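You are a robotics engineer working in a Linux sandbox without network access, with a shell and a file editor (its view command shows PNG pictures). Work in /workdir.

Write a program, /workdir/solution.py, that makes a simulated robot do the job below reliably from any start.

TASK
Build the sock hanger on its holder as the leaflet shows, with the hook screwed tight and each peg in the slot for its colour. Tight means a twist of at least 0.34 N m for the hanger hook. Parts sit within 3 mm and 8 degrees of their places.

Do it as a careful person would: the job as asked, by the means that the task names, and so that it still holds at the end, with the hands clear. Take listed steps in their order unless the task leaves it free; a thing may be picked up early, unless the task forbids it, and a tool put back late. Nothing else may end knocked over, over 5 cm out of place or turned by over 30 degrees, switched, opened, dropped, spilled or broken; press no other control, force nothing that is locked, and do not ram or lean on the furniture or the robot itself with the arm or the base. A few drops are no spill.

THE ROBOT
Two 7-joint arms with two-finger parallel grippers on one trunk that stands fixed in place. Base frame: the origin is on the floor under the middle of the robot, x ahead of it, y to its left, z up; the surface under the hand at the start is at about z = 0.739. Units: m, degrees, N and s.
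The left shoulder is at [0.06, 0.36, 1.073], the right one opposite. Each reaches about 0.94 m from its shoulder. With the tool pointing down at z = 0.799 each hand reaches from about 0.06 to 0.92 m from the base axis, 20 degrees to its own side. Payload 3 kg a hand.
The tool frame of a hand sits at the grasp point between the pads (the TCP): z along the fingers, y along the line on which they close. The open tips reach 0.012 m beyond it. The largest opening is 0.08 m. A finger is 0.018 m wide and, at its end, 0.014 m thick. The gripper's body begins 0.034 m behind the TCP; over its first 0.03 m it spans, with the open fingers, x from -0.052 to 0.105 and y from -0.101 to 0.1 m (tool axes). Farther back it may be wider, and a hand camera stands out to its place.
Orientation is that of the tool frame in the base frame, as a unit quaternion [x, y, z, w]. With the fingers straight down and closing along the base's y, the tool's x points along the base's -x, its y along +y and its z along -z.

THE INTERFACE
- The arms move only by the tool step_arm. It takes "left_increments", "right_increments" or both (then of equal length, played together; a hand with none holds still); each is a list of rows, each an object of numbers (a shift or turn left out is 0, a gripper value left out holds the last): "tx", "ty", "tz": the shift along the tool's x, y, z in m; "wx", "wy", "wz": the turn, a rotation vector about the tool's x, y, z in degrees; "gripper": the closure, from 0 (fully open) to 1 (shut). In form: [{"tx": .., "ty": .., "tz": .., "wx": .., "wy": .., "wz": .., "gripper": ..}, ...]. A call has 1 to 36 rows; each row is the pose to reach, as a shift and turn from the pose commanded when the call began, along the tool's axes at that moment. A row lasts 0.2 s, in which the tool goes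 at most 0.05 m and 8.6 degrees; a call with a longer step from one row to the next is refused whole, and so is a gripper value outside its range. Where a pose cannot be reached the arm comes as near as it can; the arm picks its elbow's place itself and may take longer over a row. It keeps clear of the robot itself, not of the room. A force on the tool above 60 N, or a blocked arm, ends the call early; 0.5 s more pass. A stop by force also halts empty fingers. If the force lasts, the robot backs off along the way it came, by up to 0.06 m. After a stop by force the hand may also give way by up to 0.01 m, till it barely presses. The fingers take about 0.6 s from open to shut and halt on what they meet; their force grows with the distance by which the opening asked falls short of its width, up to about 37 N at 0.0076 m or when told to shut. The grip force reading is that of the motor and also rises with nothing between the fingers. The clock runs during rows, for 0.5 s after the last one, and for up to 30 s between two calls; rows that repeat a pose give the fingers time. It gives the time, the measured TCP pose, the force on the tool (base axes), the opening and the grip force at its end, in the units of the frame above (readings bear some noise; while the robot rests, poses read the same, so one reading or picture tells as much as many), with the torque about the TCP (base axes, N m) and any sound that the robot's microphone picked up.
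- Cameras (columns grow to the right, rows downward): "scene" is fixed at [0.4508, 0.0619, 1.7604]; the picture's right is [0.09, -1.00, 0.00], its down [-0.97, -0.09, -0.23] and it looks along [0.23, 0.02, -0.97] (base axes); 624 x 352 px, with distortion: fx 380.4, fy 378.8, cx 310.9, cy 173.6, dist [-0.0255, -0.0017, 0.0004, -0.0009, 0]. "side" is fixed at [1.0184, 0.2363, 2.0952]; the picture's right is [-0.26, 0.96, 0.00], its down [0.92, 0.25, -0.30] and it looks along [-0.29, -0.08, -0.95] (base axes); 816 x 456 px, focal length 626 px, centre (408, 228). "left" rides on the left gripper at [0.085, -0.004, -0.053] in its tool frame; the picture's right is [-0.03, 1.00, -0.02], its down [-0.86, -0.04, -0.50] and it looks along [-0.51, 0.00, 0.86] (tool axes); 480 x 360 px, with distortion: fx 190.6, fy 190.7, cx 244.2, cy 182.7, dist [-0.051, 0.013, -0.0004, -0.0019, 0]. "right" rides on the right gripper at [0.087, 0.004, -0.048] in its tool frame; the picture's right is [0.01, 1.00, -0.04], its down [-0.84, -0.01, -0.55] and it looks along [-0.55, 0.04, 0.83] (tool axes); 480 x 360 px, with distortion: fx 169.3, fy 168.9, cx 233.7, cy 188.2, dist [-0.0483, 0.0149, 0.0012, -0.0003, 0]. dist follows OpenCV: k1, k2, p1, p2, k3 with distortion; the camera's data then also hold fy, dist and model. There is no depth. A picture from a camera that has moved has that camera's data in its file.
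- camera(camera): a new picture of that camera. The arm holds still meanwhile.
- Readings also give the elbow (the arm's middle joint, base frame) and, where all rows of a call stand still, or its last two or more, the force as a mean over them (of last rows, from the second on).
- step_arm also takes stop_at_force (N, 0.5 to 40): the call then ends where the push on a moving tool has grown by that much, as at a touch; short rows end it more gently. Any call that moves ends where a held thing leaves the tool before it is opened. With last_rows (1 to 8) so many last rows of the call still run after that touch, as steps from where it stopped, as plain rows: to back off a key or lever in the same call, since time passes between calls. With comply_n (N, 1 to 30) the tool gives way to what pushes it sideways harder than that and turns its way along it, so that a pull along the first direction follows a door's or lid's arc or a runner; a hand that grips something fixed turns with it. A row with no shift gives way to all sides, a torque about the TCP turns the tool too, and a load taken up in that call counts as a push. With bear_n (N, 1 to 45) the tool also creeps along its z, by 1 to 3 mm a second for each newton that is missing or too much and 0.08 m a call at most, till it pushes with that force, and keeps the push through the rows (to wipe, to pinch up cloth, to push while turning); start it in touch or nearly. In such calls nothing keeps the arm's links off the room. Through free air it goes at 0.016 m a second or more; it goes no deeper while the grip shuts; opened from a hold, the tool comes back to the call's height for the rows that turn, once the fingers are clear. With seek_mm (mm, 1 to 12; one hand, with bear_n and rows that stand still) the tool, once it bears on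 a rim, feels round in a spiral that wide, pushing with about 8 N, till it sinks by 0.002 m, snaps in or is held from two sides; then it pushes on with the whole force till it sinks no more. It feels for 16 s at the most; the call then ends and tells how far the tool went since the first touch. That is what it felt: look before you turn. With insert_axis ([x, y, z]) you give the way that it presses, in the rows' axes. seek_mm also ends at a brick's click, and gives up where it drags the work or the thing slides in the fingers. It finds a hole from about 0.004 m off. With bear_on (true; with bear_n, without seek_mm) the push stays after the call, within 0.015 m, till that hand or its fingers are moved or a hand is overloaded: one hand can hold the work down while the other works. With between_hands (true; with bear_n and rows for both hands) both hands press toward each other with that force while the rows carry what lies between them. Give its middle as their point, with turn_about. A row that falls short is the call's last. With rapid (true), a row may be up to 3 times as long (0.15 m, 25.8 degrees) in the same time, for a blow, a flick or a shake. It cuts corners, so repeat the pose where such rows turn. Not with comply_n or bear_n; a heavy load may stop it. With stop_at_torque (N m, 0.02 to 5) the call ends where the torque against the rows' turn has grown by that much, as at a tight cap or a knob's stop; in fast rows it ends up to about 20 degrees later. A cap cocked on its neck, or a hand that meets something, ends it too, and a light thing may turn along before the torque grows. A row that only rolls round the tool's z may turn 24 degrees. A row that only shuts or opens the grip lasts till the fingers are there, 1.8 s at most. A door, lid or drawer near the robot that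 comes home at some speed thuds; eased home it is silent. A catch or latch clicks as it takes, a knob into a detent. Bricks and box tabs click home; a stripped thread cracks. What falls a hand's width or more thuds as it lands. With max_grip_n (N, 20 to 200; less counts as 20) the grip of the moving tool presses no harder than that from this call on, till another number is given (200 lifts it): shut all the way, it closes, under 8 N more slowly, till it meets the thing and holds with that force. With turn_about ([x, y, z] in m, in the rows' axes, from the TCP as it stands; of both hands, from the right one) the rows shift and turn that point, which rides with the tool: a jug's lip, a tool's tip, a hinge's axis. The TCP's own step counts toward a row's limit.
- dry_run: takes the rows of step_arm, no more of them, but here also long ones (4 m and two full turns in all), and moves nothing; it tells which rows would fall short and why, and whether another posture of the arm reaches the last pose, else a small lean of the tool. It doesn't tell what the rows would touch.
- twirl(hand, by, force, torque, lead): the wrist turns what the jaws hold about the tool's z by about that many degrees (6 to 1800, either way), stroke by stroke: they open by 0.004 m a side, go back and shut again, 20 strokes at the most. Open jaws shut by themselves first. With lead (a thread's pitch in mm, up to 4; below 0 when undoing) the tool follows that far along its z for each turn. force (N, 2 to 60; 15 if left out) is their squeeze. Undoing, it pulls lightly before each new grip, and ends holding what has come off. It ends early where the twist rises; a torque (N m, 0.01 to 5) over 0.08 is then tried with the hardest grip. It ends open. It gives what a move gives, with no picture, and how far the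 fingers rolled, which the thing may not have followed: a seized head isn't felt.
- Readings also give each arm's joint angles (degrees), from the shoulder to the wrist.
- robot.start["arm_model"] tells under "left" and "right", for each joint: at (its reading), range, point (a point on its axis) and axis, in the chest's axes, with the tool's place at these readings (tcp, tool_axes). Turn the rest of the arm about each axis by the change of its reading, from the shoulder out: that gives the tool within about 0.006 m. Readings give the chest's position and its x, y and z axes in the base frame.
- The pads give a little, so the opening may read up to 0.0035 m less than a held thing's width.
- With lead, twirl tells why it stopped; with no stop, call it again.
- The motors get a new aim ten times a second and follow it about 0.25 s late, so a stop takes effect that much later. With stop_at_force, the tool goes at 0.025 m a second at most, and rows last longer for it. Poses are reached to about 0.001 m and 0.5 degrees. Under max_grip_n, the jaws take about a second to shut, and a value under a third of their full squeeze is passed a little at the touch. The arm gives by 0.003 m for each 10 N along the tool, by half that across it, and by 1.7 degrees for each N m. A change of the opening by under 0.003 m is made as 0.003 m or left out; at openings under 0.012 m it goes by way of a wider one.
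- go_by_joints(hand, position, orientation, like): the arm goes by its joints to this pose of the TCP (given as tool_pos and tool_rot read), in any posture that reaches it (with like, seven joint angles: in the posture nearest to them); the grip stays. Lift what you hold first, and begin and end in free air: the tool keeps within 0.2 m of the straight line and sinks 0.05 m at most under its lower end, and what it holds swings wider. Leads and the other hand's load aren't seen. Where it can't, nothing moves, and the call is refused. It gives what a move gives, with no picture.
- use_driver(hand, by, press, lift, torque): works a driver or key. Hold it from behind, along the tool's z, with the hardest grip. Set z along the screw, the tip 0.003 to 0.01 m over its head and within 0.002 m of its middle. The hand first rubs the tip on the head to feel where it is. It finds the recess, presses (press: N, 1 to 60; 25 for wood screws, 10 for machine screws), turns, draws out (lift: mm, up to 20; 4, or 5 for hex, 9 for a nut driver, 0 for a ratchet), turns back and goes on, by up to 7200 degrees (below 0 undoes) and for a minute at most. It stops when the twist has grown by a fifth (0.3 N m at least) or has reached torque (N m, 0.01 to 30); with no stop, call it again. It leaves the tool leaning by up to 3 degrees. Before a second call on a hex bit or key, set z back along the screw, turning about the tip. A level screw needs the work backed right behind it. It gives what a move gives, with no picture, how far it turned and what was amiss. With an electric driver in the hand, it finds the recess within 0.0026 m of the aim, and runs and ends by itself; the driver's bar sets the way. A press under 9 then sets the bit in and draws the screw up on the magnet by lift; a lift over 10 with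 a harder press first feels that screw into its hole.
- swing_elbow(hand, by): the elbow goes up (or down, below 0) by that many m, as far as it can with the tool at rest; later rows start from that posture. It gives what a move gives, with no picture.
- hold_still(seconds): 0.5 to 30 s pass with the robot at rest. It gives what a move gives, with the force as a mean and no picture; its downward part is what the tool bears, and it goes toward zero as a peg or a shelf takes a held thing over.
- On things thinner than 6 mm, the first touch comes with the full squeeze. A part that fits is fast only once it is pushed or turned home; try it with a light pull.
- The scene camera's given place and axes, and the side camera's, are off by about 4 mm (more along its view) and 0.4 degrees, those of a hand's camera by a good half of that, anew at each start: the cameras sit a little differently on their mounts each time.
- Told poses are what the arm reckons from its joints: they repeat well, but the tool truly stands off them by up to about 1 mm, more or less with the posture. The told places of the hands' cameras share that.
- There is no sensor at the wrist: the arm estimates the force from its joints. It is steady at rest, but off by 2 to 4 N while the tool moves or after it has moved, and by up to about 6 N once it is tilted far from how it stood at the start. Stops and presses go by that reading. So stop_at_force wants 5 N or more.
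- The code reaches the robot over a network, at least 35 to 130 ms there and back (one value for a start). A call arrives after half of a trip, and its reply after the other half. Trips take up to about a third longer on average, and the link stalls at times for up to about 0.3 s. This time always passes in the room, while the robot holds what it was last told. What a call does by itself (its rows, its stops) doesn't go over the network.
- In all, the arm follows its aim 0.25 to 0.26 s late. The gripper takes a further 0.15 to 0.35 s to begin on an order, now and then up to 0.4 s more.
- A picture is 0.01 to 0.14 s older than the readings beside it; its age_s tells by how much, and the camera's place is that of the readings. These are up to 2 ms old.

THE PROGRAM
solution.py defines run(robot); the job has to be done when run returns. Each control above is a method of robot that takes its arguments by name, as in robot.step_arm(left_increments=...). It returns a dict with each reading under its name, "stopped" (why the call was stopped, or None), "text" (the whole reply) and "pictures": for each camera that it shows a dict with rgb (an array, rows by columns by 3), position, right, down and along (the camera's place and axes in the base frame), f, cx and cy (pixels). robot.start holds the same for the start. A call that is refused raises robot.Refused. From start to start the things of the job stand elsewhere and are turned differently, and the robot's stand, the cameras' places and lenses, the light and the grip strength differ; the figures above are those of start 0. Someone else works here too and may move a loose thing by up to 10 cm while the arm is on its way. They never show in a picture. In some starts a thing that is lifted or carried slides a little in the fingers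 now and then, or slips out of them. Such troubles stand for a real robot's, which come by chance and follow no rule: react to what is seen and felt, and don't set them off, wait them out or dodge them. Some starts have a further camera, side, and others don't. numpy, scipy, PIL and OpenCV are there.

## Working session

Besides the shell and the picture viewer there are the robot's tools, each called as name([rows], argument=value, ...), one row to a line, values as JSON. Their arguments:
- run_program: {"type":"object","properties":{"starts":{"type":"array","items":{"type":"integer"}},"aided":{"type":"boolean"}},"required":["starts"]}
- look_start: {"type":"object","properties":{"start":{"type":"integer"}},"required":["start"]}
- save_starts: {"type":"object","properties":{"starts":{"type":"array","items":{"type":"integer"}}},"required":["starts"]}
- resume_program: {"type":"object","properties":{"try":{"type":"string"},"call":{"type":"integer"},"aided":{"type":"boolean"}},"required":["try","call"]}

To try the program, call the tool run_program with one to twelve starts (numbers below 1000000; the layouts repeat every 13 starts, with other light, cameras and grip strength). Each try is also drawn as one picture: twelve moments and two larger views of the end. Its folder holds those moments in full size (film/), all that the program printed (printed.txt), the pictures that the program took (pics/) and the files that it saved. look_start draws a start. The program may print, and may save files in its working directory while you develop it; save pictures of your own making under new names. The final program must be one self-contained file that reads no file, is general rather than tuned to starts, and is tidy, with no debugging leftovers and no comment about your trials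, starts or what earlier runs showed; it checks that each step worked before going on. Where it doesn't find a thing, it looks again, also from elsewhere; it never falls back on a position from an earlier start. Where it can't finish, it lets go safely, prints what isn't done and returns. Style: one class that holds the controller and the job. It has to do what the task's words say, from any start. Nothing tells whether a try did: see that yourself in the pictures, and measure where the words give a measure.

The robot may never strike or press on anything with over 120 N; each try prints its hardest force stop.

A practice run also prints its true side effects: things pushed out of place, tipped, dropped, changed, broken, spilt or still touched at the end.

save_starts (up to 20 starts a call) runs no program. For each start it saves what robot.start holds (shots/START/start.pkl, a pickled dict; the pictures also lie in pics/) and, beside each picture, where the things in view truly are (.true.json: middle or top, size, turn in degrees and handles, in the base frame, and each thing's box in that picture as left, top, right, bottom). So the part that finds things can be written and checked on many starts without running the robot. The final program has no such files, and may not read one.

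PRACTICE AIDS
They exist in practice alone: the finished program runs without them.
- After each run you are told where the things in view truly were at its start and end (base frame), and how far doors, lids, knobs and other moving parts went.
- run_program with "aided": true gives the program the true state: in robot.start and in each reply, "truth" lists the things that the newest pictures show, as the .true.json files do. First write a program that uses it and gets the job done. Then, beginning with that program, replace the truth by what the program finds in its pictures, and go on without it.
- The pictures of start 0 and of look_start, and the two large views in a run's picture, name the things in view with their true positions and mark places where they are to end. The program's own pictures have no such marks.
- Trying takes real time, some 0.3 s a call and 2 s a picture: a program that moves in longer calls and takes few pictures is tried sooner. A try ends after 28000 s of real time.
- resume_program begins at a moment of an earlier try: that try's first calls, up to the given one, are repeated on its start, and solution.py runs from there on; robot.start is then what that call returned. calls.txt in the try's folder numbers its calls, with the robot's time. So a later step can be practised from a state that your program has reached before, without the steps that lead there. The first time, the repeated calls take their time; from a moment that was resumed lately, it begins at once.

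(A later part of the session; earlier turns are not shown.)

run_program(starts=[12,15,17,20,22,24,0,6,8,10], aided=true)

```text
start 12: the program ran to its end; ended at 1348 s after 701 calls; force stops 0; side effects: none; picture: runs/024_start12/film.png
truly, at the start (base frame, m): hanger hub middle [0.783, -0.118, 0.763], turned 97.0 degrees; hanger arm middle [0.596, 0.189, 0.747], turned -89.0 degrees; hanger arm middle [0.901, 0.244, 0.747], turned 146.0 degrees; hanger arm middle [0.883, 0.369, 0.747], turned -156.0 degrees; hanger arm middle [0.672, -0.065, 0.747], turned 121.0 degrees; hanger peg middle [0.813, -0.317, 0.785], turned 96.0 degrees; hanger peg middle [0.679, -0.314, 0.785], turned 93.0 degrees; hanger peg middle [0.854, -0.223, 0.785], turned 98.0 degrees; hanger peg middle [0.806, -0.226, 0.785], turned 96.0 degrees; hanger peg middle [0.676, -0.268, 0.785], turned 92.0 degrees; hanger peg middle [0.681, -0.359, 0.785], turned 93.0 degrees; hanger peg middle [0.86, -0.313, 0.785], turned 94.0 degrees; hanger peg middle [0.726, -0.311, 0.785], turned -83.0 degrees; hanger peg middle [0.729, -0.356, 0.785], turned 93.0 degrees; hanger peg middle [0.857, -0.268, 0.785], turned 94.0 degrees; hanger peg middle [0.81, -0.272, 0.785], turned -86.0 degrees
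truly, at the end (base frame, m): hanger hub middle [0.762, -0.01, 0.816], turned 46.0 degrees; hanger arm middle [0.824, -0.069, 0.817], turned -44.0 degrees; hanger arm middle [0.82, 0.053, 0.817], turned 48.0 degrees; hanger arm middle [0.705, -0.073, 0.817], turned -132.0 degrees; hanger arm middle [0.7, 0.048, 0.817], turned 138.0 degrees; hanger peg middle [0.721, -0.055, 0.798], turned -130.0 degrees; hanger peg middle [0.804, 0.035, 0.798], turned 45.0 degrees; hanger peg middle [0.807, -0.053, 0.798], turned 139.0 degrees; hanger peg middle [0.718, 0.032, 0.798], turned -39.0 degrees; hanger peg middle [0.827, 0.06, 0.798], turned 46.0 degrees; hanger peg middle [0.693, 0.055, 0.798], turned -42.0 degrees; hanger peg middle [0.831, -0.076, 0.798], turned 133.0 degrees; hanger peg middle [0.699, -0.08, 0.798], turned -129.0 degrees; hanger peg middle [0.849, 0.085, 0.798], turned -129.0 degrees; hanger peg middle [0.855, -0.1, 0.798], turned 134.0 degrees; hanger peg middle [0.668, 0.077, 0.798], turned -42.0 degrees
The hanger isn't finished: the arms don't line up with the holder. Parts not in place: none.

start 15: the program ran to its end; ended at 1292 s after 669 calls; force stops 0; side effects: none; picture: runs/024_start15/film.png
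truly, at the start (base frame, m): hanger hub middle [0.923, 0.543, 0.763], turned 104.0 degrees; hanger arm middle [0.65, 0.357, 0.748], turned 82.0 degrees; hanger arm middle [0.772, 0.506, 0.748], turned -87.0 degrees; hanger arm middle [0.576, 0.253, 0.748], turned -40.0 degrees; hanger arm middle [0.702, 0.337, 0.748], turned 81.0 degrees; hanger peg middle [0.588, -0.095, 0.784], turned 95.0 degrees; hanger peg middle [0.637, -0.135, 0.784], turned 95.0 degrees; hanger peg middle [0.751, -0.102, 0.784], turned 57.0 degrees; hanger peg middle [0.634, -0.091, 0.784], turned 95.0 degrees; hanger peg middle [0.813, -0.09, 0.784], turned 57.0 degrees; hanger peg middle [0.592, -0.138, 0.784], turned 93.0 degrees; hanger peg middle [0.789, -0.126, 0.784], turned -123.0 degrees; hanger peg middle [0.765, -0.163, 0.784], turned 57.0 degrees; hanger peg middle [0.641, -0.178, 0.784], turned 95.0 degrees; hanger peg middle [0.727, -0.138, 0.784], turned 57.0 degrees; hanger peg middle [0.596, -0.182, 0.784], turned 95.0 degrees
truly, at the end (base frame, m): hanger hub middle [0.724, 0.164, 0.814], turned 50.0 degrees; hanger arm middle [0.662, 0.215, 0.815], turned 140.0 degrees; hanger arm middle [0.786, 0.111, 0.815], turned -40.0 degrees; hanger arm middle [0.672, 0.102, 0.815], turned -130.0 degrees; hanger arm middle [0.777, 0.226, 0.815], turned 50.0 degrees; hanger peg middle [0.68, 0.201, 0.796], turned -39.0 degrees; hanger peg middle [0.769, 0.126, 0.796], turned 140.0 degrees; hanger peg middle [0.686, 0.119, 0.796], turned 50.0 degrees; hanger peg middle [0.763, 0.209, 0.796], turned -129.0 degrees; hanger peg middle [0.655, 0.221, 0.796], turned 140.0 degrees; hanger peg middle [0.794, 0.105, 0.796], turned -39.0 degrees; hanger peg middle [0.665, 0.093,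 0.797], turned -129.0 degrees; hanger peg middle [0.783, 0.233, 0.796], turned 51.0 degrees; hanger peg middle [0.631, 0.242, 0.796], turned 140.0 degrees; hanger peg middle [0.818, 0.084, 0.796], turned 140.0 degrees; hanger peg middle [0.804, 0.258, 0.796], turned 52.0 degrees

start 17: the program ran to its end; ended at 1562 s after 750 calls; force stops 0; side effects: none; picture: runs/024_start17/film.png
truly, at the start (base frame, m): hanger hub middle [0.623, 0.379, 0.761], turned 153.0 degrees; hanger arm middle [0.55, 0.267, 0.746], turned 84.0 degrees; hanger arm middle [0.728, 0.228, 0.746], turned -125.0 degrees; hanger arm middle [0.766, 0.1, 0.746], turned -83.0 degrees; hanger arm middle [0.819, 0.314, 0.746], turned -85.0 degrees; hanger peg middle [0.662, -0.227, 0.782], turned 78.0 degrees; hanger peg middle [0.688, -0.323, 0.782], turned -105.0 degrees; hanger peg middle [0.811, -0.234, 0.782], turned 75.0 degrees; hanger peg middle [0.707, -0.237, 0.782], turned -99.0 degrees; hanger peg middle [0.822, -0.192, 0.782], turned 75.0 degrees; hanger peg middle [0.653, -0.27, 0.782], turned 78.0 degrees; hanger peg middle [0.834, -0.149, 0.782], turned 75.0 degrees; hanger peg middle [0.866, -0.204, 0.782], turned 75.0 degrees; hanger peg middle [0.697, -0.28, 0.782], turned 78.0 degrees; hanger peg middle [0.878, -0.161, 0.782], turned 75.0 degrees; hanger peg middle [0.643, -0.313, 0.782], turned 78.0 degrees
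truly, at the end (base frame, m): hanger hub middle [0.731, 0.031, 0.813], turned 50.0 degrees; hanger arm middle [0.668, 0.083, 0.814], turned 141.0 degrees; hanger arm middle [0.681, -0.033, 0.814], turned -128.0 degrees; hanger arm middle [0.798, -0.017, 0.814], turned -34.0 degrees; hanger arm middle [0.788, 0.09, 0.814], turned 45.0 degrees; hanger peg middle [0.772, 0.074, 0.795], turned 46.0 degrees; hanger peg middle [0.695, -0.015, 0.795], turned 51.0 degrees; hanger peg middle [0.78, -0.004, 0.795], turned -35.0 degrees; hanger peg middle [0.686, 0.068, 0.795], turned 145.0 degrees; hanger peg middle [0.807, -0.022, 0.795], turned -35.0 degrees; hanger peg middle [0.661, 0.089, 0.795], turned -36.0 degrees; hanger peg middle [0.675, -0.042, 0.795], turned 51.0 degrees; hanger peg middle [0.795, 0.097, 0.795], turned 46.0 degrees; hanger peg middle [0.656, -0.067, 0.795], turned 52.0 degrees; hanger peg middle [0.636, 0.109, 0.795], turned 143.0 degrees; hanger peg middle [0.819, 0.12, 0.795], turned 46.0 degrees
The hanger isn't finished: no red peg can be brought to its seat. Parts not in place: red peg of arm 4.

start 20: the program ran to its end; ended at 1183 s after 586 calls; force stops 0; side effects: none; picture: runs/024_start20/film.png
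truly, at the start (base frame, m): hanger hub middle [0.537, 0.441, 0.758], turned -81.0 degrees; hanger arm middle [0.792, 0.353, 0.744], turned -4.0 degrees; hanger arm middle [0.716, 0.426, 0.744], turned 21.0 degrees; hanger arm middle [0.641, 0.146, 0.744], turned 40.0 degrees; hanger arm middle [0.871, 0.477, 0.744], turned -28.0 degrees; hanger peg middle [0.616, -0.078, 0.779], turned 108.0 degrees; hanger peg middle [0.643, -0.159, 0.779], turned 108.0 degrees; hanger peg middle [0.773, -0.113, 0.779], turned 92.0 degrees; hanger peg middle [0.672, -0.104, 0.779], turned 108.0 degrees; hanger peg middle [0.776, -0.156, 0.779], turned 94.0 degrees; hanger peg middle [0.629, -0.118, 0.779], turned 108.0 degrees; hanger peg middle [0.818, -0.11, 0.779], turned -87.0 degrees; hanger peg middle [0.77, -0.07, 0.779], turned 95.0 degrees; hanger peg middle [0.686, -0.145, 0.779], turned 108.0 degrees; hanger peg middle [0.815, -0.067, 0.779], turned -88.0 degrees; hanger peg middle [0.659, -0.063, 0.779], turned 108.0 degrees
truly, at the end (base frame, m): hanger hub middle [0.741, 0.117, 0.809], turned -128.0 degrees; hanger arm middle [0.791, 0.181, 0.81], turned 52.0 degrees; hanger arm middle [0.691, 0.054, 0.81], turned -129.0 degrees; hanger arm middle [0.678, 0.167, 0.81], turned 142.0 degrees; hanger arm middle [0.805, 0.067, 0.81], turned -39.0 degrees; hanger peg middle [0.705, 0.071, 0.792], turned 50.0 degrees; hanger peg middle [0.787, 0.081, 0.792], turned 141.0 degrees; hanger peg middle [0.696, 0.153, 0.792], turned 139.0 degrees; hanger peg middle [0.777, 0.163, 0.792], turned -127.0 degrees; hanger peg middle [0.686, 0.047, 0.792], turned 51.0 degrees; hanger peg middle [0.797, 0.188, 0.792], turned 52.0 degrees; hanger peg middle [0.671, 0.172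, 0.792], turned -39.0 degrees; hanger peg middle [0.812, 0.061, 0.792], turned 142.0 degrees; hanger peg middle [0.837, 0.041, 0.792], turned 141.0 degrees; hanger peg middle [0.646, 0.192, 0.792], turned -40.0 degrees; hanger peg middle [0.817, 0.213, 0.792], turned 53.0 degrees

start 22: the program ran to its end; ended at 1115 s after 569 calls; force stops 0; side effects: none; picture: runs/024_start22/film.png
truly, at the start (base frame, m): hanger hub middle [0.9, 0.151, 0.756], turned 5.0 degrees; hanger arm middle [0.772, 0.18, 0.742], turned -43.0 degrees; hanger arm middle [0.605, -0.141, 0.742], turned 42.0 degrees; hanger arm middle [0.859, -0.046, 0.742], turned -89.0 degrees; hanger arm middle [0.752, -0.178, 0.742], turned 65.0 degrees; hanger peg middle [0.563, -0.265, 0.777], turned 94.0 degrees; hanger peg middle [0.613, -0.348, 0.777], turned -85.0 degrees; hanger peg middle [0.803, -0.385, 0.777], turned 80.0 degrees; hanger peg middle [0.608, -0.262, 0.777], turned 93.0 degrees; hanger peg middle [0.81, -0.343, 0.777], turned -102.0 degrees; hanger peg middle [0.566, -0.308, 0.777], turned 94.0 degrees; hanger peg middle [0.862, -0.309, 0.777], turned 80.0 degrees; hanger peg middle [0.854, -0.351, 0.777], turned 80.0 degrees; hanger peg middle [0.61, -0.305, 0.777], turned 94.0 degrees; hanger peg middle [0.847, -0.393, 0.777], turned 80.0 degrees; hanger peg middle [0.569, -0.351, 0.777], turned 94.0 degrees
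truly, at the end (base frame, m): hanger hub middle [0.701, -0.099, 0.807], turned 39.0 degrees; hanger arm middle [0.64, -0.15, 0.808], turned -140.0 degrees; hanger arm middle [0.752, -0.16, 0.808], turned -50.0 degrees; hanger arm middle [0.65, -0.037, 0.808], turned 130.0 degrees; hanger arm middle [0.764, -0.048, 0.808], turned 39.0 degrees; hanger peg middle [0.746, -0.062, 0.79], turned 39.0 degrees; hanger peg middle [0.655, -0.136, 0.79], turned 41.0 degrees; hanger peg middle [0.664, -0.055, 0.789], turned 133.0 degrees; hanger peg middle [0.737, -0.143, 0.79], turned -51.0 degrees; hanger peg middle [0.758, -0.167, 0.789], turned -54.0 degrees; hanger peg middle [0.633, -0.156, 0.789], turned 40.0 degrees; hanger peg middle [0.769, -0.042, 0.79], turned 39.0 degrees; hanger peg middle [0.644, -0.03, 0.789], turned 131.0 degrees; hanger peg middle [0.624, -0.006, 0.789], turned -49.0 degrees; hanger peg middle [0.795, -0.023, 0.79], turned 39.0 degrees; hanger peg middle [0.778, -0.191, 0.789], turned 129.0 degrees

start 24: the program ran to its end; ended at 950 s after 477 calls; force stops 0; side effects: none; picture: runs/024_start24/film.png
truly, at the start (base frame, m): hanger hub middle [0.889, 0.288, 0.766], turned 89.0 degrees; hanger arm middle [0.684, -0.07, 0.751], turned 43.0 degrees; hanger arm middle [0.688, 0.132, 0.751], turned -95.0 degrees; hanger arm middle [0.871, -0.064, 0.751], turned 18.0 degrees; hanger arm middle [0.588, 0.045, 0.751], turned -90.0 degrees; hanger peg middle [0.593, -0.258, 0.787], turned 74.0 degrees; hanger peg middle [0.625, -0.312, 0.787], turned 74.0 degrees; hanger peg middle [0.815, -0.384, 0.787], turned 59.0 degrees; hanger peg middle [0.637, -0.27, 0.787], turned 74.0 degrees; hanger peg middle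 [0.754, -0.398, 0.787], turned 59.0 degrees; hanger peg middle [0.581, -0.299, 0.787], turned 74.0 degrees; hanger peg middle [0.798, -0.323, 0.787], turned 59.0 degrees; hanger peg middle [0.776, -0.36, 0.787], turned 59.0 degrees; hanger peg middle [0.613, -0.354, 0.787], turned 74.0 degrees; hanger peg middle [0.793, -0.421, 0.787], turned 59.0 degrees; hanger peg middle [0.569, -0.341, 0.787], turned 74.0 degrees
truly, at the end (base frame, m): hanger hub middle [0.726, -0.078, 0.831], turned 66.0 degrees; hanger arm middle [0.684, -0.029, 0.88], turned 132.0 degrees; hanger arm middle [0.702, -0.143, 0.873], turned -111.0 degrees; hanger arm middle [0.754, -0.014, 0.789], turned 68.0 degrees; hanger arm middle [0.767, -0.135, 0.789], turned -56.0 degrees; hanger peg middle [0.743, -0.121, 0.789], turned -54.0 degrees; hanger peg middle [0.682, -0.044, 0.855], turned 135.0 degrees; hanger peg middle [0.732, -0.034, 0.789], turned 68.0 degrees; hanger peg middle [0.694, -0.126, 0.85], turned 69.0 degrees; hanger peg middle [0.742, -0.009, 0.774], turned -110.0 degrees; hanger peg middle [0.586, -0.277, 0.787], turned 73.0 degrees; hanger peg middle [0.628, -0.29, 0.787], turned 73.0 degrees; hanger peg middle [0.775, -0.36, 0.787], turned 59.0 degrees; hanger peg middle [0.616, -0.331, 0.787], turned 73.0 degrees; hanger peg middle [0.792, -0.421, 0.787], turned 59.0 degrees; hanger peg middle [0.573, -0.318, 0.787], turned 73.0 degrees
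The hanger isn't finished: the hanger has come off its holder. Parts not in place: blue peg of arm 2, blue peg of arm 3, blue peg of arm 4, red peg of arm 1, red peg of arm 2, red peg of arm 3, red peg of arm 4.

start 0: the program ran to its end; ended at 1058 s after 535 calls; force stops 0; side effects: none; picture: runs/024_start0/film.png
truly, at the start (base frame, m): hanger hub middle [0.749, 0.234, 0.765], turned -135.0 degrees; hanger arm middle [0.534, 0.34, 0.75], turned -63.0 degrees; hanger arm middle [0.687, 0.351, 0.75], turned -71.0 degrees; hanger arm middle [0.811, 0.422, 0.75], turned -56.0 degrees; hanger arm middle [0.625, 0.178, 0.75], turned 76.0 degrees; hanger peg middle [0.604, -0.134, 0.786], turned 95.0 degrees; hanger peg middle [0.652, -0.173, 0.786], turned 95.0 degrees; hanger peg middle [0.814, -0.14, 0.786], turned 97.0 degrees; hanger peg middle [0.645, -0.087, 0.786], turned -86.0 degrees; hanger peg middle [0.853, -0.091, 0.786], turned 97.0 degrees; hanger peg middle [0.6, -0.091, 0.786], turned 95.0 degrees; hanger peg middle [0.803, -0.054, 0.786], turned 97.0 degrees; hanger peg middle [0.859, -0.134, 0.786], turned 97.0 degrees; hanger peg middle [0.649, -0.13, 0.786], turned 95.0 degrees; hanger peg middle [0.848, -0.049, 0.786], turned -79.0 degrees; hanger peg middle [0.608, -0.177, 0.786], turned 92.0 degrees
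truly, at the end (base frame, m): hanger hub middle [0.705, 0.1, 0.815], turned -131.0 degrees; hanger arm middle [0.653, 0.039, 0.817], turned -131.0 degrees; hanger arm middle [0.643, 0.153, 0.817], turned 139.0 degrees; hanger arm middle [0.766, 0.048, 0.817], turned -41.0 degrees; hanger arm middle [0.757, 0.162, 0.817], turned 50.0 degrees; hanger peg middle [0.743, 0.145, 0.798], turned -130.0 degrees; hanger peg middle [0.667, 0.056, 0.798], turned -131.0 degrees; hanger peg middle [0.661, 0.138, 0.798], turned 140.0 degrees; hanger peg middle [0.749, 0.063, 0.798], turned -41.0 degrees; hanger peg middle [0.774, 0.041, 0.798], turned 139.0 degrees; hanger peg middle [0.763, 0.169, 0.798], turned 50.0 degrees; hanger peg middle [0.637, 0.159, 0.798], turned 140.0 degrees; hanger peg middle [0.647, 0.032, 0.798], turned 49.0 degrees; hanger peg middle [0.784, 0.194, 0.798], turned 50.0 degrees; hanger peg middle [0.797, 0.021, 0.798], turned -38.0 degrees; hanger peg middle [0.612, 0.179, 0.798], turned 136.0 degrees

start 6: the program ran to its end; ended at 1088 s after 598 calls; force stops 0; side effects: none; picture: runs/024_start6/film.png
truly, at the start (base frame, m): hanger hub middle [0.789, 0.07, 0.761], turned -96.0 degrees; hanger arm middle [0.563, 0.302, 0.746], turned 97.0 degrees; hanger arm middle [0.849, 0.296, 0.746], turned 70.0 degrees; hanger arm middle [0.678, 0.07, 0.746], turned -134.0 degrees; hanger arm middle [0.726, 0.225, 0.746], turned -76.0 degrees; hanger peg middle [0.587, -0.16, 0.783], turned 91.0 degrees; hanger peg middle [0.635, -0.204, 0.783], turned 91.0 degrees; hanger peg middle [0.811, -0.263, 0.783], turned 131.0 degrees; hanger peg middle [0.588, -0.205, 0.783], turned 91.0 degrees; hanger peg middle [0.782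, -0.229, 0.783], turned 131.0 degrees; hanger peg middle [0.587, -0.115, 0.783], turned 91.0 degrees; hanger peg middle [0.752, -0.195, 0.783], turned 131.0 degrees; hanger peg middle [0.847, -0.233, 0.783], turned 131.0 degrees; hanger peg middle [0.634, -0.159, 0.783], turned 91.0 degrees; hanger peg middle [0.788, -0.165, 0.783], turned 131.0 degrees; hanger peg middle [0.634, -0.114, 0.783], turned 91.0 degrees
truly, at the end (base frame, m): hanger hub middle [0.719, 0.064, 0.814], turned -44.0 degrees; hanger arm middle [0.777, 0.125, 0.815], turned 47.0 degrees; hanger arm middle [0.659, 0.122, 0.815], turned 137.0 degrees; hanger arm middle [0.78, 0.007, 0.815], turned -43.0 degrees; hanger arm middle [0.661, 0.004, 0.815], turned -134.0 degrees; hanger peg middle [0.763, 0.023, 0.796], turned 138.0 degrees; hanger peg middle [0.761, 0.108, 0.796], turned 47.0 degrees; hanger peg middle [0.676, 0.106, 0.796], turned 137.0 degrees; hanger peg middle [0.678, 0.021, 0.796], turned 45.0 degrees; hanger peg middle [0.655, -0.003, 0.796], turned 46.0 degrees; hanger peg middle [0.784, 0.132, 0.796], turned 47.0 degrees; hanger peg middle [0.652, 0.129, 0.796], turned -43.0 degrees; hanger peg middle [0.788, 0.001, 0.796], turned 134.0 degrees; hanger peg middle [0.807, 0.156, 0.796], turned 46.0 degrees; hanger peg middle [0.632, -0.027, 0.796], turned 46.0 degrees; hanger peg middle [0.627, 0.152, 0.796], turned 137.0 degrees

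start 8: the program ran to its end; ended at 1126 s after 579 calls; force stops 0; side effects: none; picture: runs/024_start8/film.png
truly, at the start (base frame, m): hanger hub middle [0.654, 0.255, 0.775], turned -6.0 degrees; hanger arm middle [0.545, 0.13, 0.76], turned 96.0 degrees; hanger arm middle [0.575, 0.397, 0.76], turned -35.0 degrees; hanger arm middle [0.844, 0.493, 0.76], turned -129.0 degrees; hanger arm middle [0.819, 0.221, 0.76], turned -140.0 degrees; hanger peg middle [0.651, -0.129, 0.796], turned 105.0 degrees; hanger peg middle [0.695, -0.118, 0.796], turned 105.0 degrees; hanger peg middle [0.789, -0.058, 0.796], turned 89.0 degrees; hanger peg middle [0.673, -0.034, 0.796], turned 105.0 degrees; hanger peg middle [0.788, -0.102, 0.796], turned 89.0 degrees; hanger peg middle [0.684, -0.076, 0.796], turned 105.0 degrees; hanger peg middle [0.834, -0.016, 0.796], turned 89.0 degrees; hanger peg middle [0.833, -0.102, 0.796], turned 89.0 degrees; hanger peg middle [0.64, -0.087, 0.796], turned -73.0 degrees; hanger peg middle [0.789, -0.015, 0.796], turned 89.0 degrees; hanger peg middle [0.629, -0.046, 0.796], turned 105.0 degrees
truly, at the end (base frame, m): hanger hub middle [0.701, 0.162, 0.826], turned -38.0 degrees; hanger arm middle [0.751, 0.225, 0.827], turned 52.0 degrees; hanger arm middle [0.765, 0.112, 0.827], turned -38.0 degrees; hanger arm middle [0.638, 0.213, 0.827], turned 141.0 degrees; hanger arm middle [0.651, 0.098, 0.827], turned -128.0 degrees; hanger peg middle [0.748, 0.126, 0.808], turned 142.0 degrees; hanger peg middle [0.738, 0.207, 0.808], turned 52.0 degrees; hanger peg middle [0.665, 0.116, 0.809], turned 52.0 degrees; hanger peg middle [0.655, 0.199, 0.809], turned -39.0 degrees; hanger peg middle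 [0.646, 0.091, 0.808], turned 55.0 degrees; hanger peg middle [0.773, 0.107, 0.808], turned -38.0 degrees; hanger peg middle [0.757, 0.232, 0.808], turned 51.0 degrees; hanger peg middle [0.631, 0.219, 0.808], turned 141.0 degrees; hanger peg middle [0.606, 0.239, 0.808], turned -39.0 degrees; hanger peg middle [0.798, 0.087, 0.808], turned 142.0 degrees; hanger peg middle [0.777, 0.258, 0.808], turned 52.0 degrees

start 10: the program ran to its end; ended at 1235 s after 657 calls; force stops 0; side effects: none; picture: runs/024_start10/film.png
truly, at the start (base frame, m): hanger hub middle [0.759, 0.237, 0.773], turned 10.0 degrees; hanger arm middle [0.634, 0.24, 0.758], turned 73.0 degrees; hanger arm middle [0.918, 0.14, 0.758], turned 96.0 degrees; hanger arm middle [0.622, 0.109, 0.758], turned 176.0 degrees; hanger arm middle [0.834, 0.042, 0.758], turned -32.0 degrees; hanger peg middle [0.624, -0.279, 0.794], turned -97.0 degrees; hanger peg middle [0.621, -0.323, 0.794], turned 86.0 degrees; hanger peg middle [0.766, -0.317, 0.794], turned 60.0 degrees; hanger peg middle [0.67, -0.282, 0.794], turned 86.0 degrees; hanger peg middle [0.788, -0.279, 0.794], turned 60.0 degrees; hanger peg middle [0.664, -0.37, 0.794], turned 86.0 degrees; hanger peg middle [0.81, -0.241, 0.794], turned 60.0 degrees; hanger peg middle [0.85, -0.264, 0.794], turned 60.0 degrees; hanger peg middle [0.667, -0.326, 0.794], turned 86.0 degrees; hanger peg middle [0.806, -0.34, 0.794], turned 60.0 degrees; hanger peg middle [0.618, -0.367, 0.794], turned 89.0 degrees
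truly, at the end (base frame, m): hanger hub middle [0.733, -0.033, 0.825], turned 41.0 degrees; hanger arm middle [0.795, 0.021, 0.826], turned 41.0 degrees; hanger arm middle [0.678, 0.029, 0.826], turned 131.0 degrees; hanger arm middle [0.788, -0.095, 0.826], turned -48.0 degrees; hanger arm middle [0.671, -0.086, 0.826], turned -139.0 degrees; hanger peg middle [0.688, -0.071, 0.807], turned -141.0 degrees; hanger peg middle [0.694, 0.012, 0.807], turned 132.0 degrees; hanger peg middle [0.773, -0.077, 0.807], turned -49.0 degrees; hanger peg middle [0.778, 0.006, 0.807], turned 40.0 degrees; hanger peg middle [0.672, 0.036, 0.807], turned -48.0 degrees; hanger peg middle [0.803, 0.028, 0.807], turned -139.0 degrees; hanger peg middle [0.794, -0.102, 0.807], turned 131.0 degrees; hanger peg middle [0.664, -0.093, 0.807], turned 41.0 degrees; hanger peg middle [0.828, 0.049, 0.807], turned -139.0 degrees; hanger peg middle [0.816, -0.126, 0.807], turned 131.0 degrees; hanger peg middle [0.651, 0.061, 0.807], turned -48.0 degrees
```

```bash
cd /workdir; dev/st runs/024_*; grep -n "square_up" runs/024_start12/log.txt; n=$(grep -n "^square_up" runs/024_start12/log.txt | cut -d: -f1); dev/ln 024_start12 $((n-6)) $((n+110)) 150 | grep -v "follow\|g80\|PIC\|look_at\|holder\|inspect"
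```

```text
4_start0 huL2 arL6 arL1 arL1 arL0 hoL13t94> hoL0 peR4 peL4 peL3 peL3 peR11 push peR6 peR5 peL0 peR8 !ins:1103 !ins:1118 !ins:1133 !del:1135 put_ feel peR7 push peR2 peL0 peL0 swin swin
_start10 arL34> S@14 arL46> !pic:190 arL46> !con:206 !con:223 S@23 arL44> S@29 huL1 arR6 arR3 arL0 feel arL0 hoL14t94> hoR0 peR4 peR2 peR2 peR2 peR5 push peR2 peR1 peR1 peR6 peR2 peR1 peR0 swin swin swin
_start12 huR12 !con:103 !con:119 S@16 huR32> S@22 huR1 feel arL18> arL6 arL7 arL5 arL5 hoL18t94> hoL4 peR22 push peR7 peR4 peR2 feel peL11 peR4 peR1 peR0 peR14 !ins:1358 push peR6 peR0 peR0 swin swin swin swin swin swin swin swin !squ:1842
_start15 huL46> S@14 huL0 arL3 feel arL1 arL0 arL0 hoL16t94> hoL0 !con:515 !con:532 S@40 hoL0 peR4 peL3 peL2 peL2 peR7> peR8> peL2 peL0 peL0 peR0 peL6 peL2 peR0 peL0 swin swin swin
_start17 arL12> huL0 arL2 arL1 arL0 arL0 hoL13t93> hoL0 peL8 peR6 push peR4 push peR3 peR11 push feel peR5 push feel push feel push peR3 peR1 peL12 peR8 !ins:1400 !ins:1415 !ins:1430 !del:1432 put_ feel !ins:1451 feel !sit:1508 S@89 peR3 !con:1573 !con:1588 S@98 peR11 !ins:1657 !ins:1672 !ins:1687 !del:1689 put_ feel !ins:1709 feel !ins:1726 !sit:1783 S@112 peR0 push peR63t87> S@123 peR20t86> peR0
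_start20 hoL56t94> !pic:113 hoL56t94> !con:129 !con:146 S@17 huL0 arL2 arL0 arL0 hoL30t107> arL0 hoL16t107> hoL0 !con:568 !con:585 S@44 hoL0 peR6 peL4 peL3 peL2 peL7 peR6 peR1 peL0 peR5 peL5 peR2 peL0 swin swin swin swin
_start22 arR35> S@14 arR44> S@20 huL7 arR4 arL1 arL1 arR1 hoL15t94> hoR2 peR3 peR2 push feel peR2 peR2 peR5 peR4 peR1 push peR0 peR3 peR1 peR0 peR0 push swin swin swin
_start24 arL8> huL4 arR10 arR2 arL1 arL0 hoL15t94> hoR0 !con:473 !con:491 S@35 hoR0 peR3 peR3 peR2 peR2 peR4 peR1 !ins:1087 !ins:1102 !ins:1117 !del:1119 put_ feel !ins:1139 feel !sit:1197 S@77
4_start6 arL11> huL4 arL3 arL1 arL1 arL0 hoL14t94> hoL0 peL5 peL3 peR2 peL2 peR4 peR1 peR1 peL1 peR4 peL0 peL0 peR0 swin
4_start8 huL3 arL3 arL3 arL2 arL0 hoL19t93> hoL0 !con:430 !con:447 S@34 hoL0 peL3 peR3 peL3 peL2 peL9 peR8 push peL2 peR0 push feel peR5 peL4 peL0 peL0 swin swin swin swin swin
1595:square_up
1842:=square_up False cpu27.8
 refit arm 0.89 n261 /8 d [-0.2 0.4 0. ] [ 0. -0. 0.3] (819.2 53.2 806.4|y47.9 t0.0) TRUE d[ 0.8 -0.2 -1.2] y48.0 t0
 refit arm 0.90 n334 /8 d [-0.5 -1.1 -0. ] [ 0. -0. 0.4] (697.4 45.5 806.4|y140.5 t0.0) TRUE d[ 0.6 0.5 -1.2] y140.0 t0
 refit arm 0.85 n318 /8 d [ 0.2 0.1 -0. ] [-0. -0. 0.] (705.9 -72.9 806.4|y-130.5 t0.0) TRUE d[ 0.1 -0.1 -1.2] y-131.0 t0
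 refit arm 0.87 n248 /8 d [ 0.1 -0.4 -0. ] [ 0. -0. -0.] (826.0 -65.1 806.4|y-40.2 t0.0) TRUE d[ 1. 0.1 -1.2] y-40.0 t0
=advance None cpu4.6
square_up
 swing arm 2
 travel right (663.9 73.4 893.6|y-39.5 t180.0) 0.028
 #599 r 20r g28 [664.3 72.9 938.1] F [0.4, 0.6, -0.4] Tz -0.21 w27.7/0 t1168 
 #600 r 3r g28 [663.5 73.4 893.2] F [0.6, -0.3, 1.6] Tz -0.14 w27.7/0 t1169 
 #601 r 1r g28 [663.8 73.2 893.4] F [0.2, -0.2, 0.4] Tz -0.13 w27.7/0 t1170 
 #602 r 1r [663.7 73.9 884.2] F [-2.9, 1.2, 0.0] Tz -0.14 w27.7/0 t1171 
 #603 r 9r {'saf': 9} [663.6 73.7 843. ] F [-0.6, 1.3, -0.3] Tz 0.05 w27.7/0 t1173 
 #604 r 1r g0 [663.5 73.7 843. ] F [-0.4, 1.4, -0.4] Tz 0.06 w18.4/46 t1174 
 #605 r 1r {'saf': 10} [662.6 72. 843.1] F [0.0, 2.2, -1.7] Tz 0.1 w18.4/47 t1175 
 #606 r 5r {'saf': 10} [665.3 75.7 843.1] F [-4.9, -0.4, 0.3] Tz 0.11 w18.4/47 t1176 STOP r4 force
 #607 r 1r {'saf': 10} [665.8 76.3 843.2] F [-5.3, -1.1, 0.6] Tz 0.0 w18.4/47 t1177 
 #608 r 1r g28 [665.5 75.8 843.3] F [-0.9, -0.5, 0.4] Tz 0.04 w28.1/0 t1179 
 #609 r 4r [667.6 76.4 888.5] F [-2.3, 0.2, -0.2] Tz -0.12 w28.1/0 t1180 
 travel right (705.7 -9.3 934.2|y180.0 t180.0) 0.08
 refit hub 0.88 n42 /3 d [-0.5 0.5 -0. ] [-0. -0. 1.2] (762.0 -8.8 788.6|y47.3 t0.0) TRUE d[-0. -1.2 -0.2] y46.0 t0
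 refit arm 0.87 n250 /8 d [-0.2 -0.2 -0. ] [ 0. -0. -0.2] (819.0 53.0 806.4|y47.7 t0.0) TRUE d[ 1. -0. -1.2] y48.0 t0
 refit arm 0.87 n323 /8 d [ 0.5 1.1 -0. ] [-0. -0. -1.] (697.9 46.6 806.4|y139.5 t0.0) TRUE d[ 0.1 -0.6 -1.2] y140.0 t0
 refit arm 0.88 n326 /8 d [-0.6 0.7 -0. ] [-0. -0. -0.3] (705.2 -72.1 806.4|y-130.9 t0.0) TRUE d[ 0.8 -0.9 -1.2] y-131.0 t0
 refit arm 0.89 n261 /8 d [-0.9 0.2 -0. ] [ 0. -0. -0.2] (825.1 -64.9 806.4|y-40.4 t0.0) TRUE d[ 0.9 -1.1 -1.2] y-40.0 t0
 swing arm 4
 travel right (858.3 -93.1 896.5|y-10.4 t150.0) 0.028
 #613 r 20r g28 [830.6 -77.7 953.2] F [-3.3, 0.0, 0.7] Tz -0.13 w27.7/0 t1194 
 #614 r 7r g28 [858.4 -92.8 897. ] F [-2.6, -0.9, 0.4] Tz 0.04 w27.7/0 t1196 
 #615 r 1r g28 [858.3 -93.2 896.6] F [-1.9, -1.7, -0.1] Tz 0.04 w27.7/0 t1197 
 #616 r 1r [858.5 -93.2 886.4] F [-2.2, 0.1, -0.4] Tz -0.05 w27.7/0 t1198 
 #617 r 8r {'saf': 9} [858.5 -93.5 846.2] F [-2.1, -1.2, 1.2] Tz 0.04 w27.7/0 t1200 
 #618 r 1r g0 [858.5 -93.5 846.2] F [-2.4, -1.0, 1.0] Tz 0.01 w18.4/47 t1201 
 #619 r 2r {'saf': 10} [861.2 -90.5 846.4] F [-3.9, -0.9, 0.8] Tz 0.09 w18.4/47 t1202 
 #620 r 5r {'saf': 10} [ 852.6 -100. 846.6] F [-2.0, 1.6, 2.0] Tz -0.1 w18.4/47 t1203 
 #621 r 3r {'saf': 10} [857.2 -95.4 846.3] F [-4.0, -2.0, 1.1] Tz 0.08 w18.4/47 t1204 
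 #622 r 1r g28 [857.2 -95.4 846.2] F [-3.8, -1.8, 0.6] Tz 0.08 w28.4/0 t1206 
 #623 r 4r [857.2 -95.1 890.9] F [-1.5, 1.1, 0.2] Tz -0.07 w28.4/0 t1207 
 travel right (705.5 -9.0 934.2|y180.0 t180.0) 0.08
 refit hub 0.82 n42 /3 d [ 0.8 -0.3 0. ] [-0. 0. 0.5] (762.8 -9.1 788.6|y47.8 t0.0) TRUE d[ 0.2 0.1 -0.2] y48.0 t0
 refit arm 0.93 n269 /8 d [-1.5 2.1 0. ] [-0. 0. 1.7] (817.5 55.1 806.4|y49.5 t0.0) TRUE d[ 0.5 -0.1 -1.2] y50.0 t0
 refit arm 0.86 n319 /8 d [-1.5 -2.6 0. ] [0. 0. 2.4] (696.4 44.1 806.4|y141.9 t0.0) TRUE d[ 0.6 -0.1 -1.2] y142.0 t0
 refit arm 0.89 n334 /8 d [ 3.2 -2.4 0. ] [-0. 0. 2.3] (708.4 -74.5 806.4|y-128.6 t0.0) TRUE d[ 0.6 -0.5 -1.2] y-129.0 t0
 refit arm 0.88 n257 /8 d [-0.2 -2. 0. ] [-0. -0. -2.3] (824.9 -66.9 806.4|y-42.7 t0.0) TRUE d[ 1.1 -0.1 -1.2] y-43.0 t0
 swing arm 2
 travel right (662.2 71.1 893.6|y-38.1 t180.0) 0.028
 #627 r 20r g28 [662.3 71.1 938.5] F [1.0, -1.0, 0.0] Tz -0.07 w28.1/0 t1222 
 #628 r 3r g28 [661.6 70.4 893.2] F [-0.6, 0.7, 1.1] Tz -0.04 w28.1/0 t1223 
 #629 r 1r g28 [661.7 70.4 893.5] F [-0.8, 1.1, 1.0] Tz -0.03 w28.1/0 t1224 
 #630 r 1r [662.8 71.2 884.3] F [0.7, 0.0, 3.0] Tz -0.11 w28.1/0 t1225 
 #631 r 9r {'saf': 9} [662. 71.1 843. ] F [-2.2, -0.2, 0.8] Tz -0.1 w28.1/0 t1227 
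 #632 r 1r g0 [662. 70.9 843. ] F [-2.3, -0.2, 0.8] Tz -0.12 w18.4/47 t1228 
 #633 r 1r {'saf': 10} [662.3 72.5 843.2] F [-1.5, 0.7, 1.4] Tz 0.04 w18.4/47 t1229 
 #634 r 5r {'saf': 10} [669.9 80.2 843.3] F [-7.8, -4.0, 1.7] Tz -0.09 w18.4/47 t1231 
 #635 r 3r {'saf': 10} [666.6 77. 843.1] F [1.9, 0.0, 1.1] Tz -0.05 w18.4/47 t1232 
 #636 r 1r g28 [666.5 77. 843.1] F [1.0, 0.3, 1.1] Tz -0.07 w28.1/0 t1233 
 #637 r 4r [666.7 76.5 888.2] F [-1.1, 0.5, 1.0] Tz -0.17 w28.1/0 t1234 
 travel right (705.5 -9.3 934.2|y180.0 t180.0) 0.08
 refit hub 0.86 n43 /3 d [-0.8 0.4 -0. ] [ 0. -0. -0.9] (762.0 -8.8 788.6|y46.9 t0.0) TRUE d[ 0. -1.2 -0.2] y47.0 t0
 refit arm 0.89 n254 /8 d [ 0.3 -1.1 -0. ] [-0. -0. -0.8] (817.8 54.1 806.4|y48.7 t0.0) TRUE d[ 1.2 -0.1 -1.2] y49.0 t0
 refit arm 0.89 n333 /8 d [ 2. 3.5 -0. ] [ 0. 0. -3.5] (698.4 47.5 806.4|y138.4 t0.0) TRUE d[ 0.6 -0.5 -1.2] y138.0 t0
 refit arm 0.87 n326 /8 d [-2.4 1.4 -0. ] [-0. -0. -1.3] (706.0 -73.1 806.4|y-129.9 t0.0) TRUE d[ 1. -0.9 -1.2] y-130.0 t0
 refit arm 0.87 n255 /8 d [-2.3 -1.1 -0. ] [ 0. -0. -1.1] (822.6 -68.0 806.4|y-43.8 t0.0) TRUE d[ 1.4 -1. -1.2] y-44.0 t0
 swing arm 3
 travel right (678.1 -106.5 893.6|y-129.9 t180.0) 0.028
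 #641 r 9r g28 [ 677.4 -106.6 893.7] F [-1.3, -1.5, -0.5] Tz 0.09 w27.7/0 t1246 
 #642 r 1r g28 [ 677.5 -106.8 893.6] F [-0.6, -0.8, -1.0] Tz 0.09 w27.7/0 t1247 
 #643 r 1r [ 678.4 -106.4 883.9] F [-1.1, 2.4, -0.6] Tz 0.14 w27.7/0 t1248 
 #644 r 9r {'saf': 9} [ 677.8 -106.1 843.4] F [-0.4, 0.9, 1.0] Tz -0.03 w27.7/0 t1250 
 #645 r 1r g0 [ 678. -106.5 843.8] F [-0.4, 1.0, 0.6] Tz -0.05 w18.4/47 t1252 
 #646 r 2r {'saf': 10} [ 681. -108.6 843.5] F [-0.7, 0.7, 0.5] Tz 0.02 w18.4/47 t1252 
 #647 r 5r {'saf': 10} [ 674. -102.8 843.5] F [5.0, -4.4, 1.4] Tz 0.4 w18.4/47 t1254 
 #648 r 3r {'saf': 10} [ 675.7 -104.7 843.4] F [-0.4, -0.7, 1.4] Tz -0.14 w18.4/47 t1255 
```

```bash
cd /workdir && ls && wc src/*.py && ls runs | tail -30
```

```text
dev
log.txt
pics
runs
shots
solution.py
src
src_v015
src_v020
src_v023
start0
tmp
   153    718   5506 src/p1_geom.py
   244   1699  12503 src/p2_shapes.py
   190   1234   9884 src/p3_vision.py
   452   3087  24185 src/p4_find.py
   313   2235  16730 src/p5_plan.py
   744   4724  40680 src/p6_job.py
  2096  13697 109488 total
020_start1
020_start10
020_start2
020_start3
020_start5
020_start7
020_start8
020_start9
021_start3
022_start3
023_start12
023_start14
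023_start15
023_start16
023_start17
023_start18
023_start20
023_start22
023_start23
023_start24
024_start0
024_start10
024_start12
024_start15
024_start17
024_start20
024_start22
024_start24
024_start6
024_start8
```

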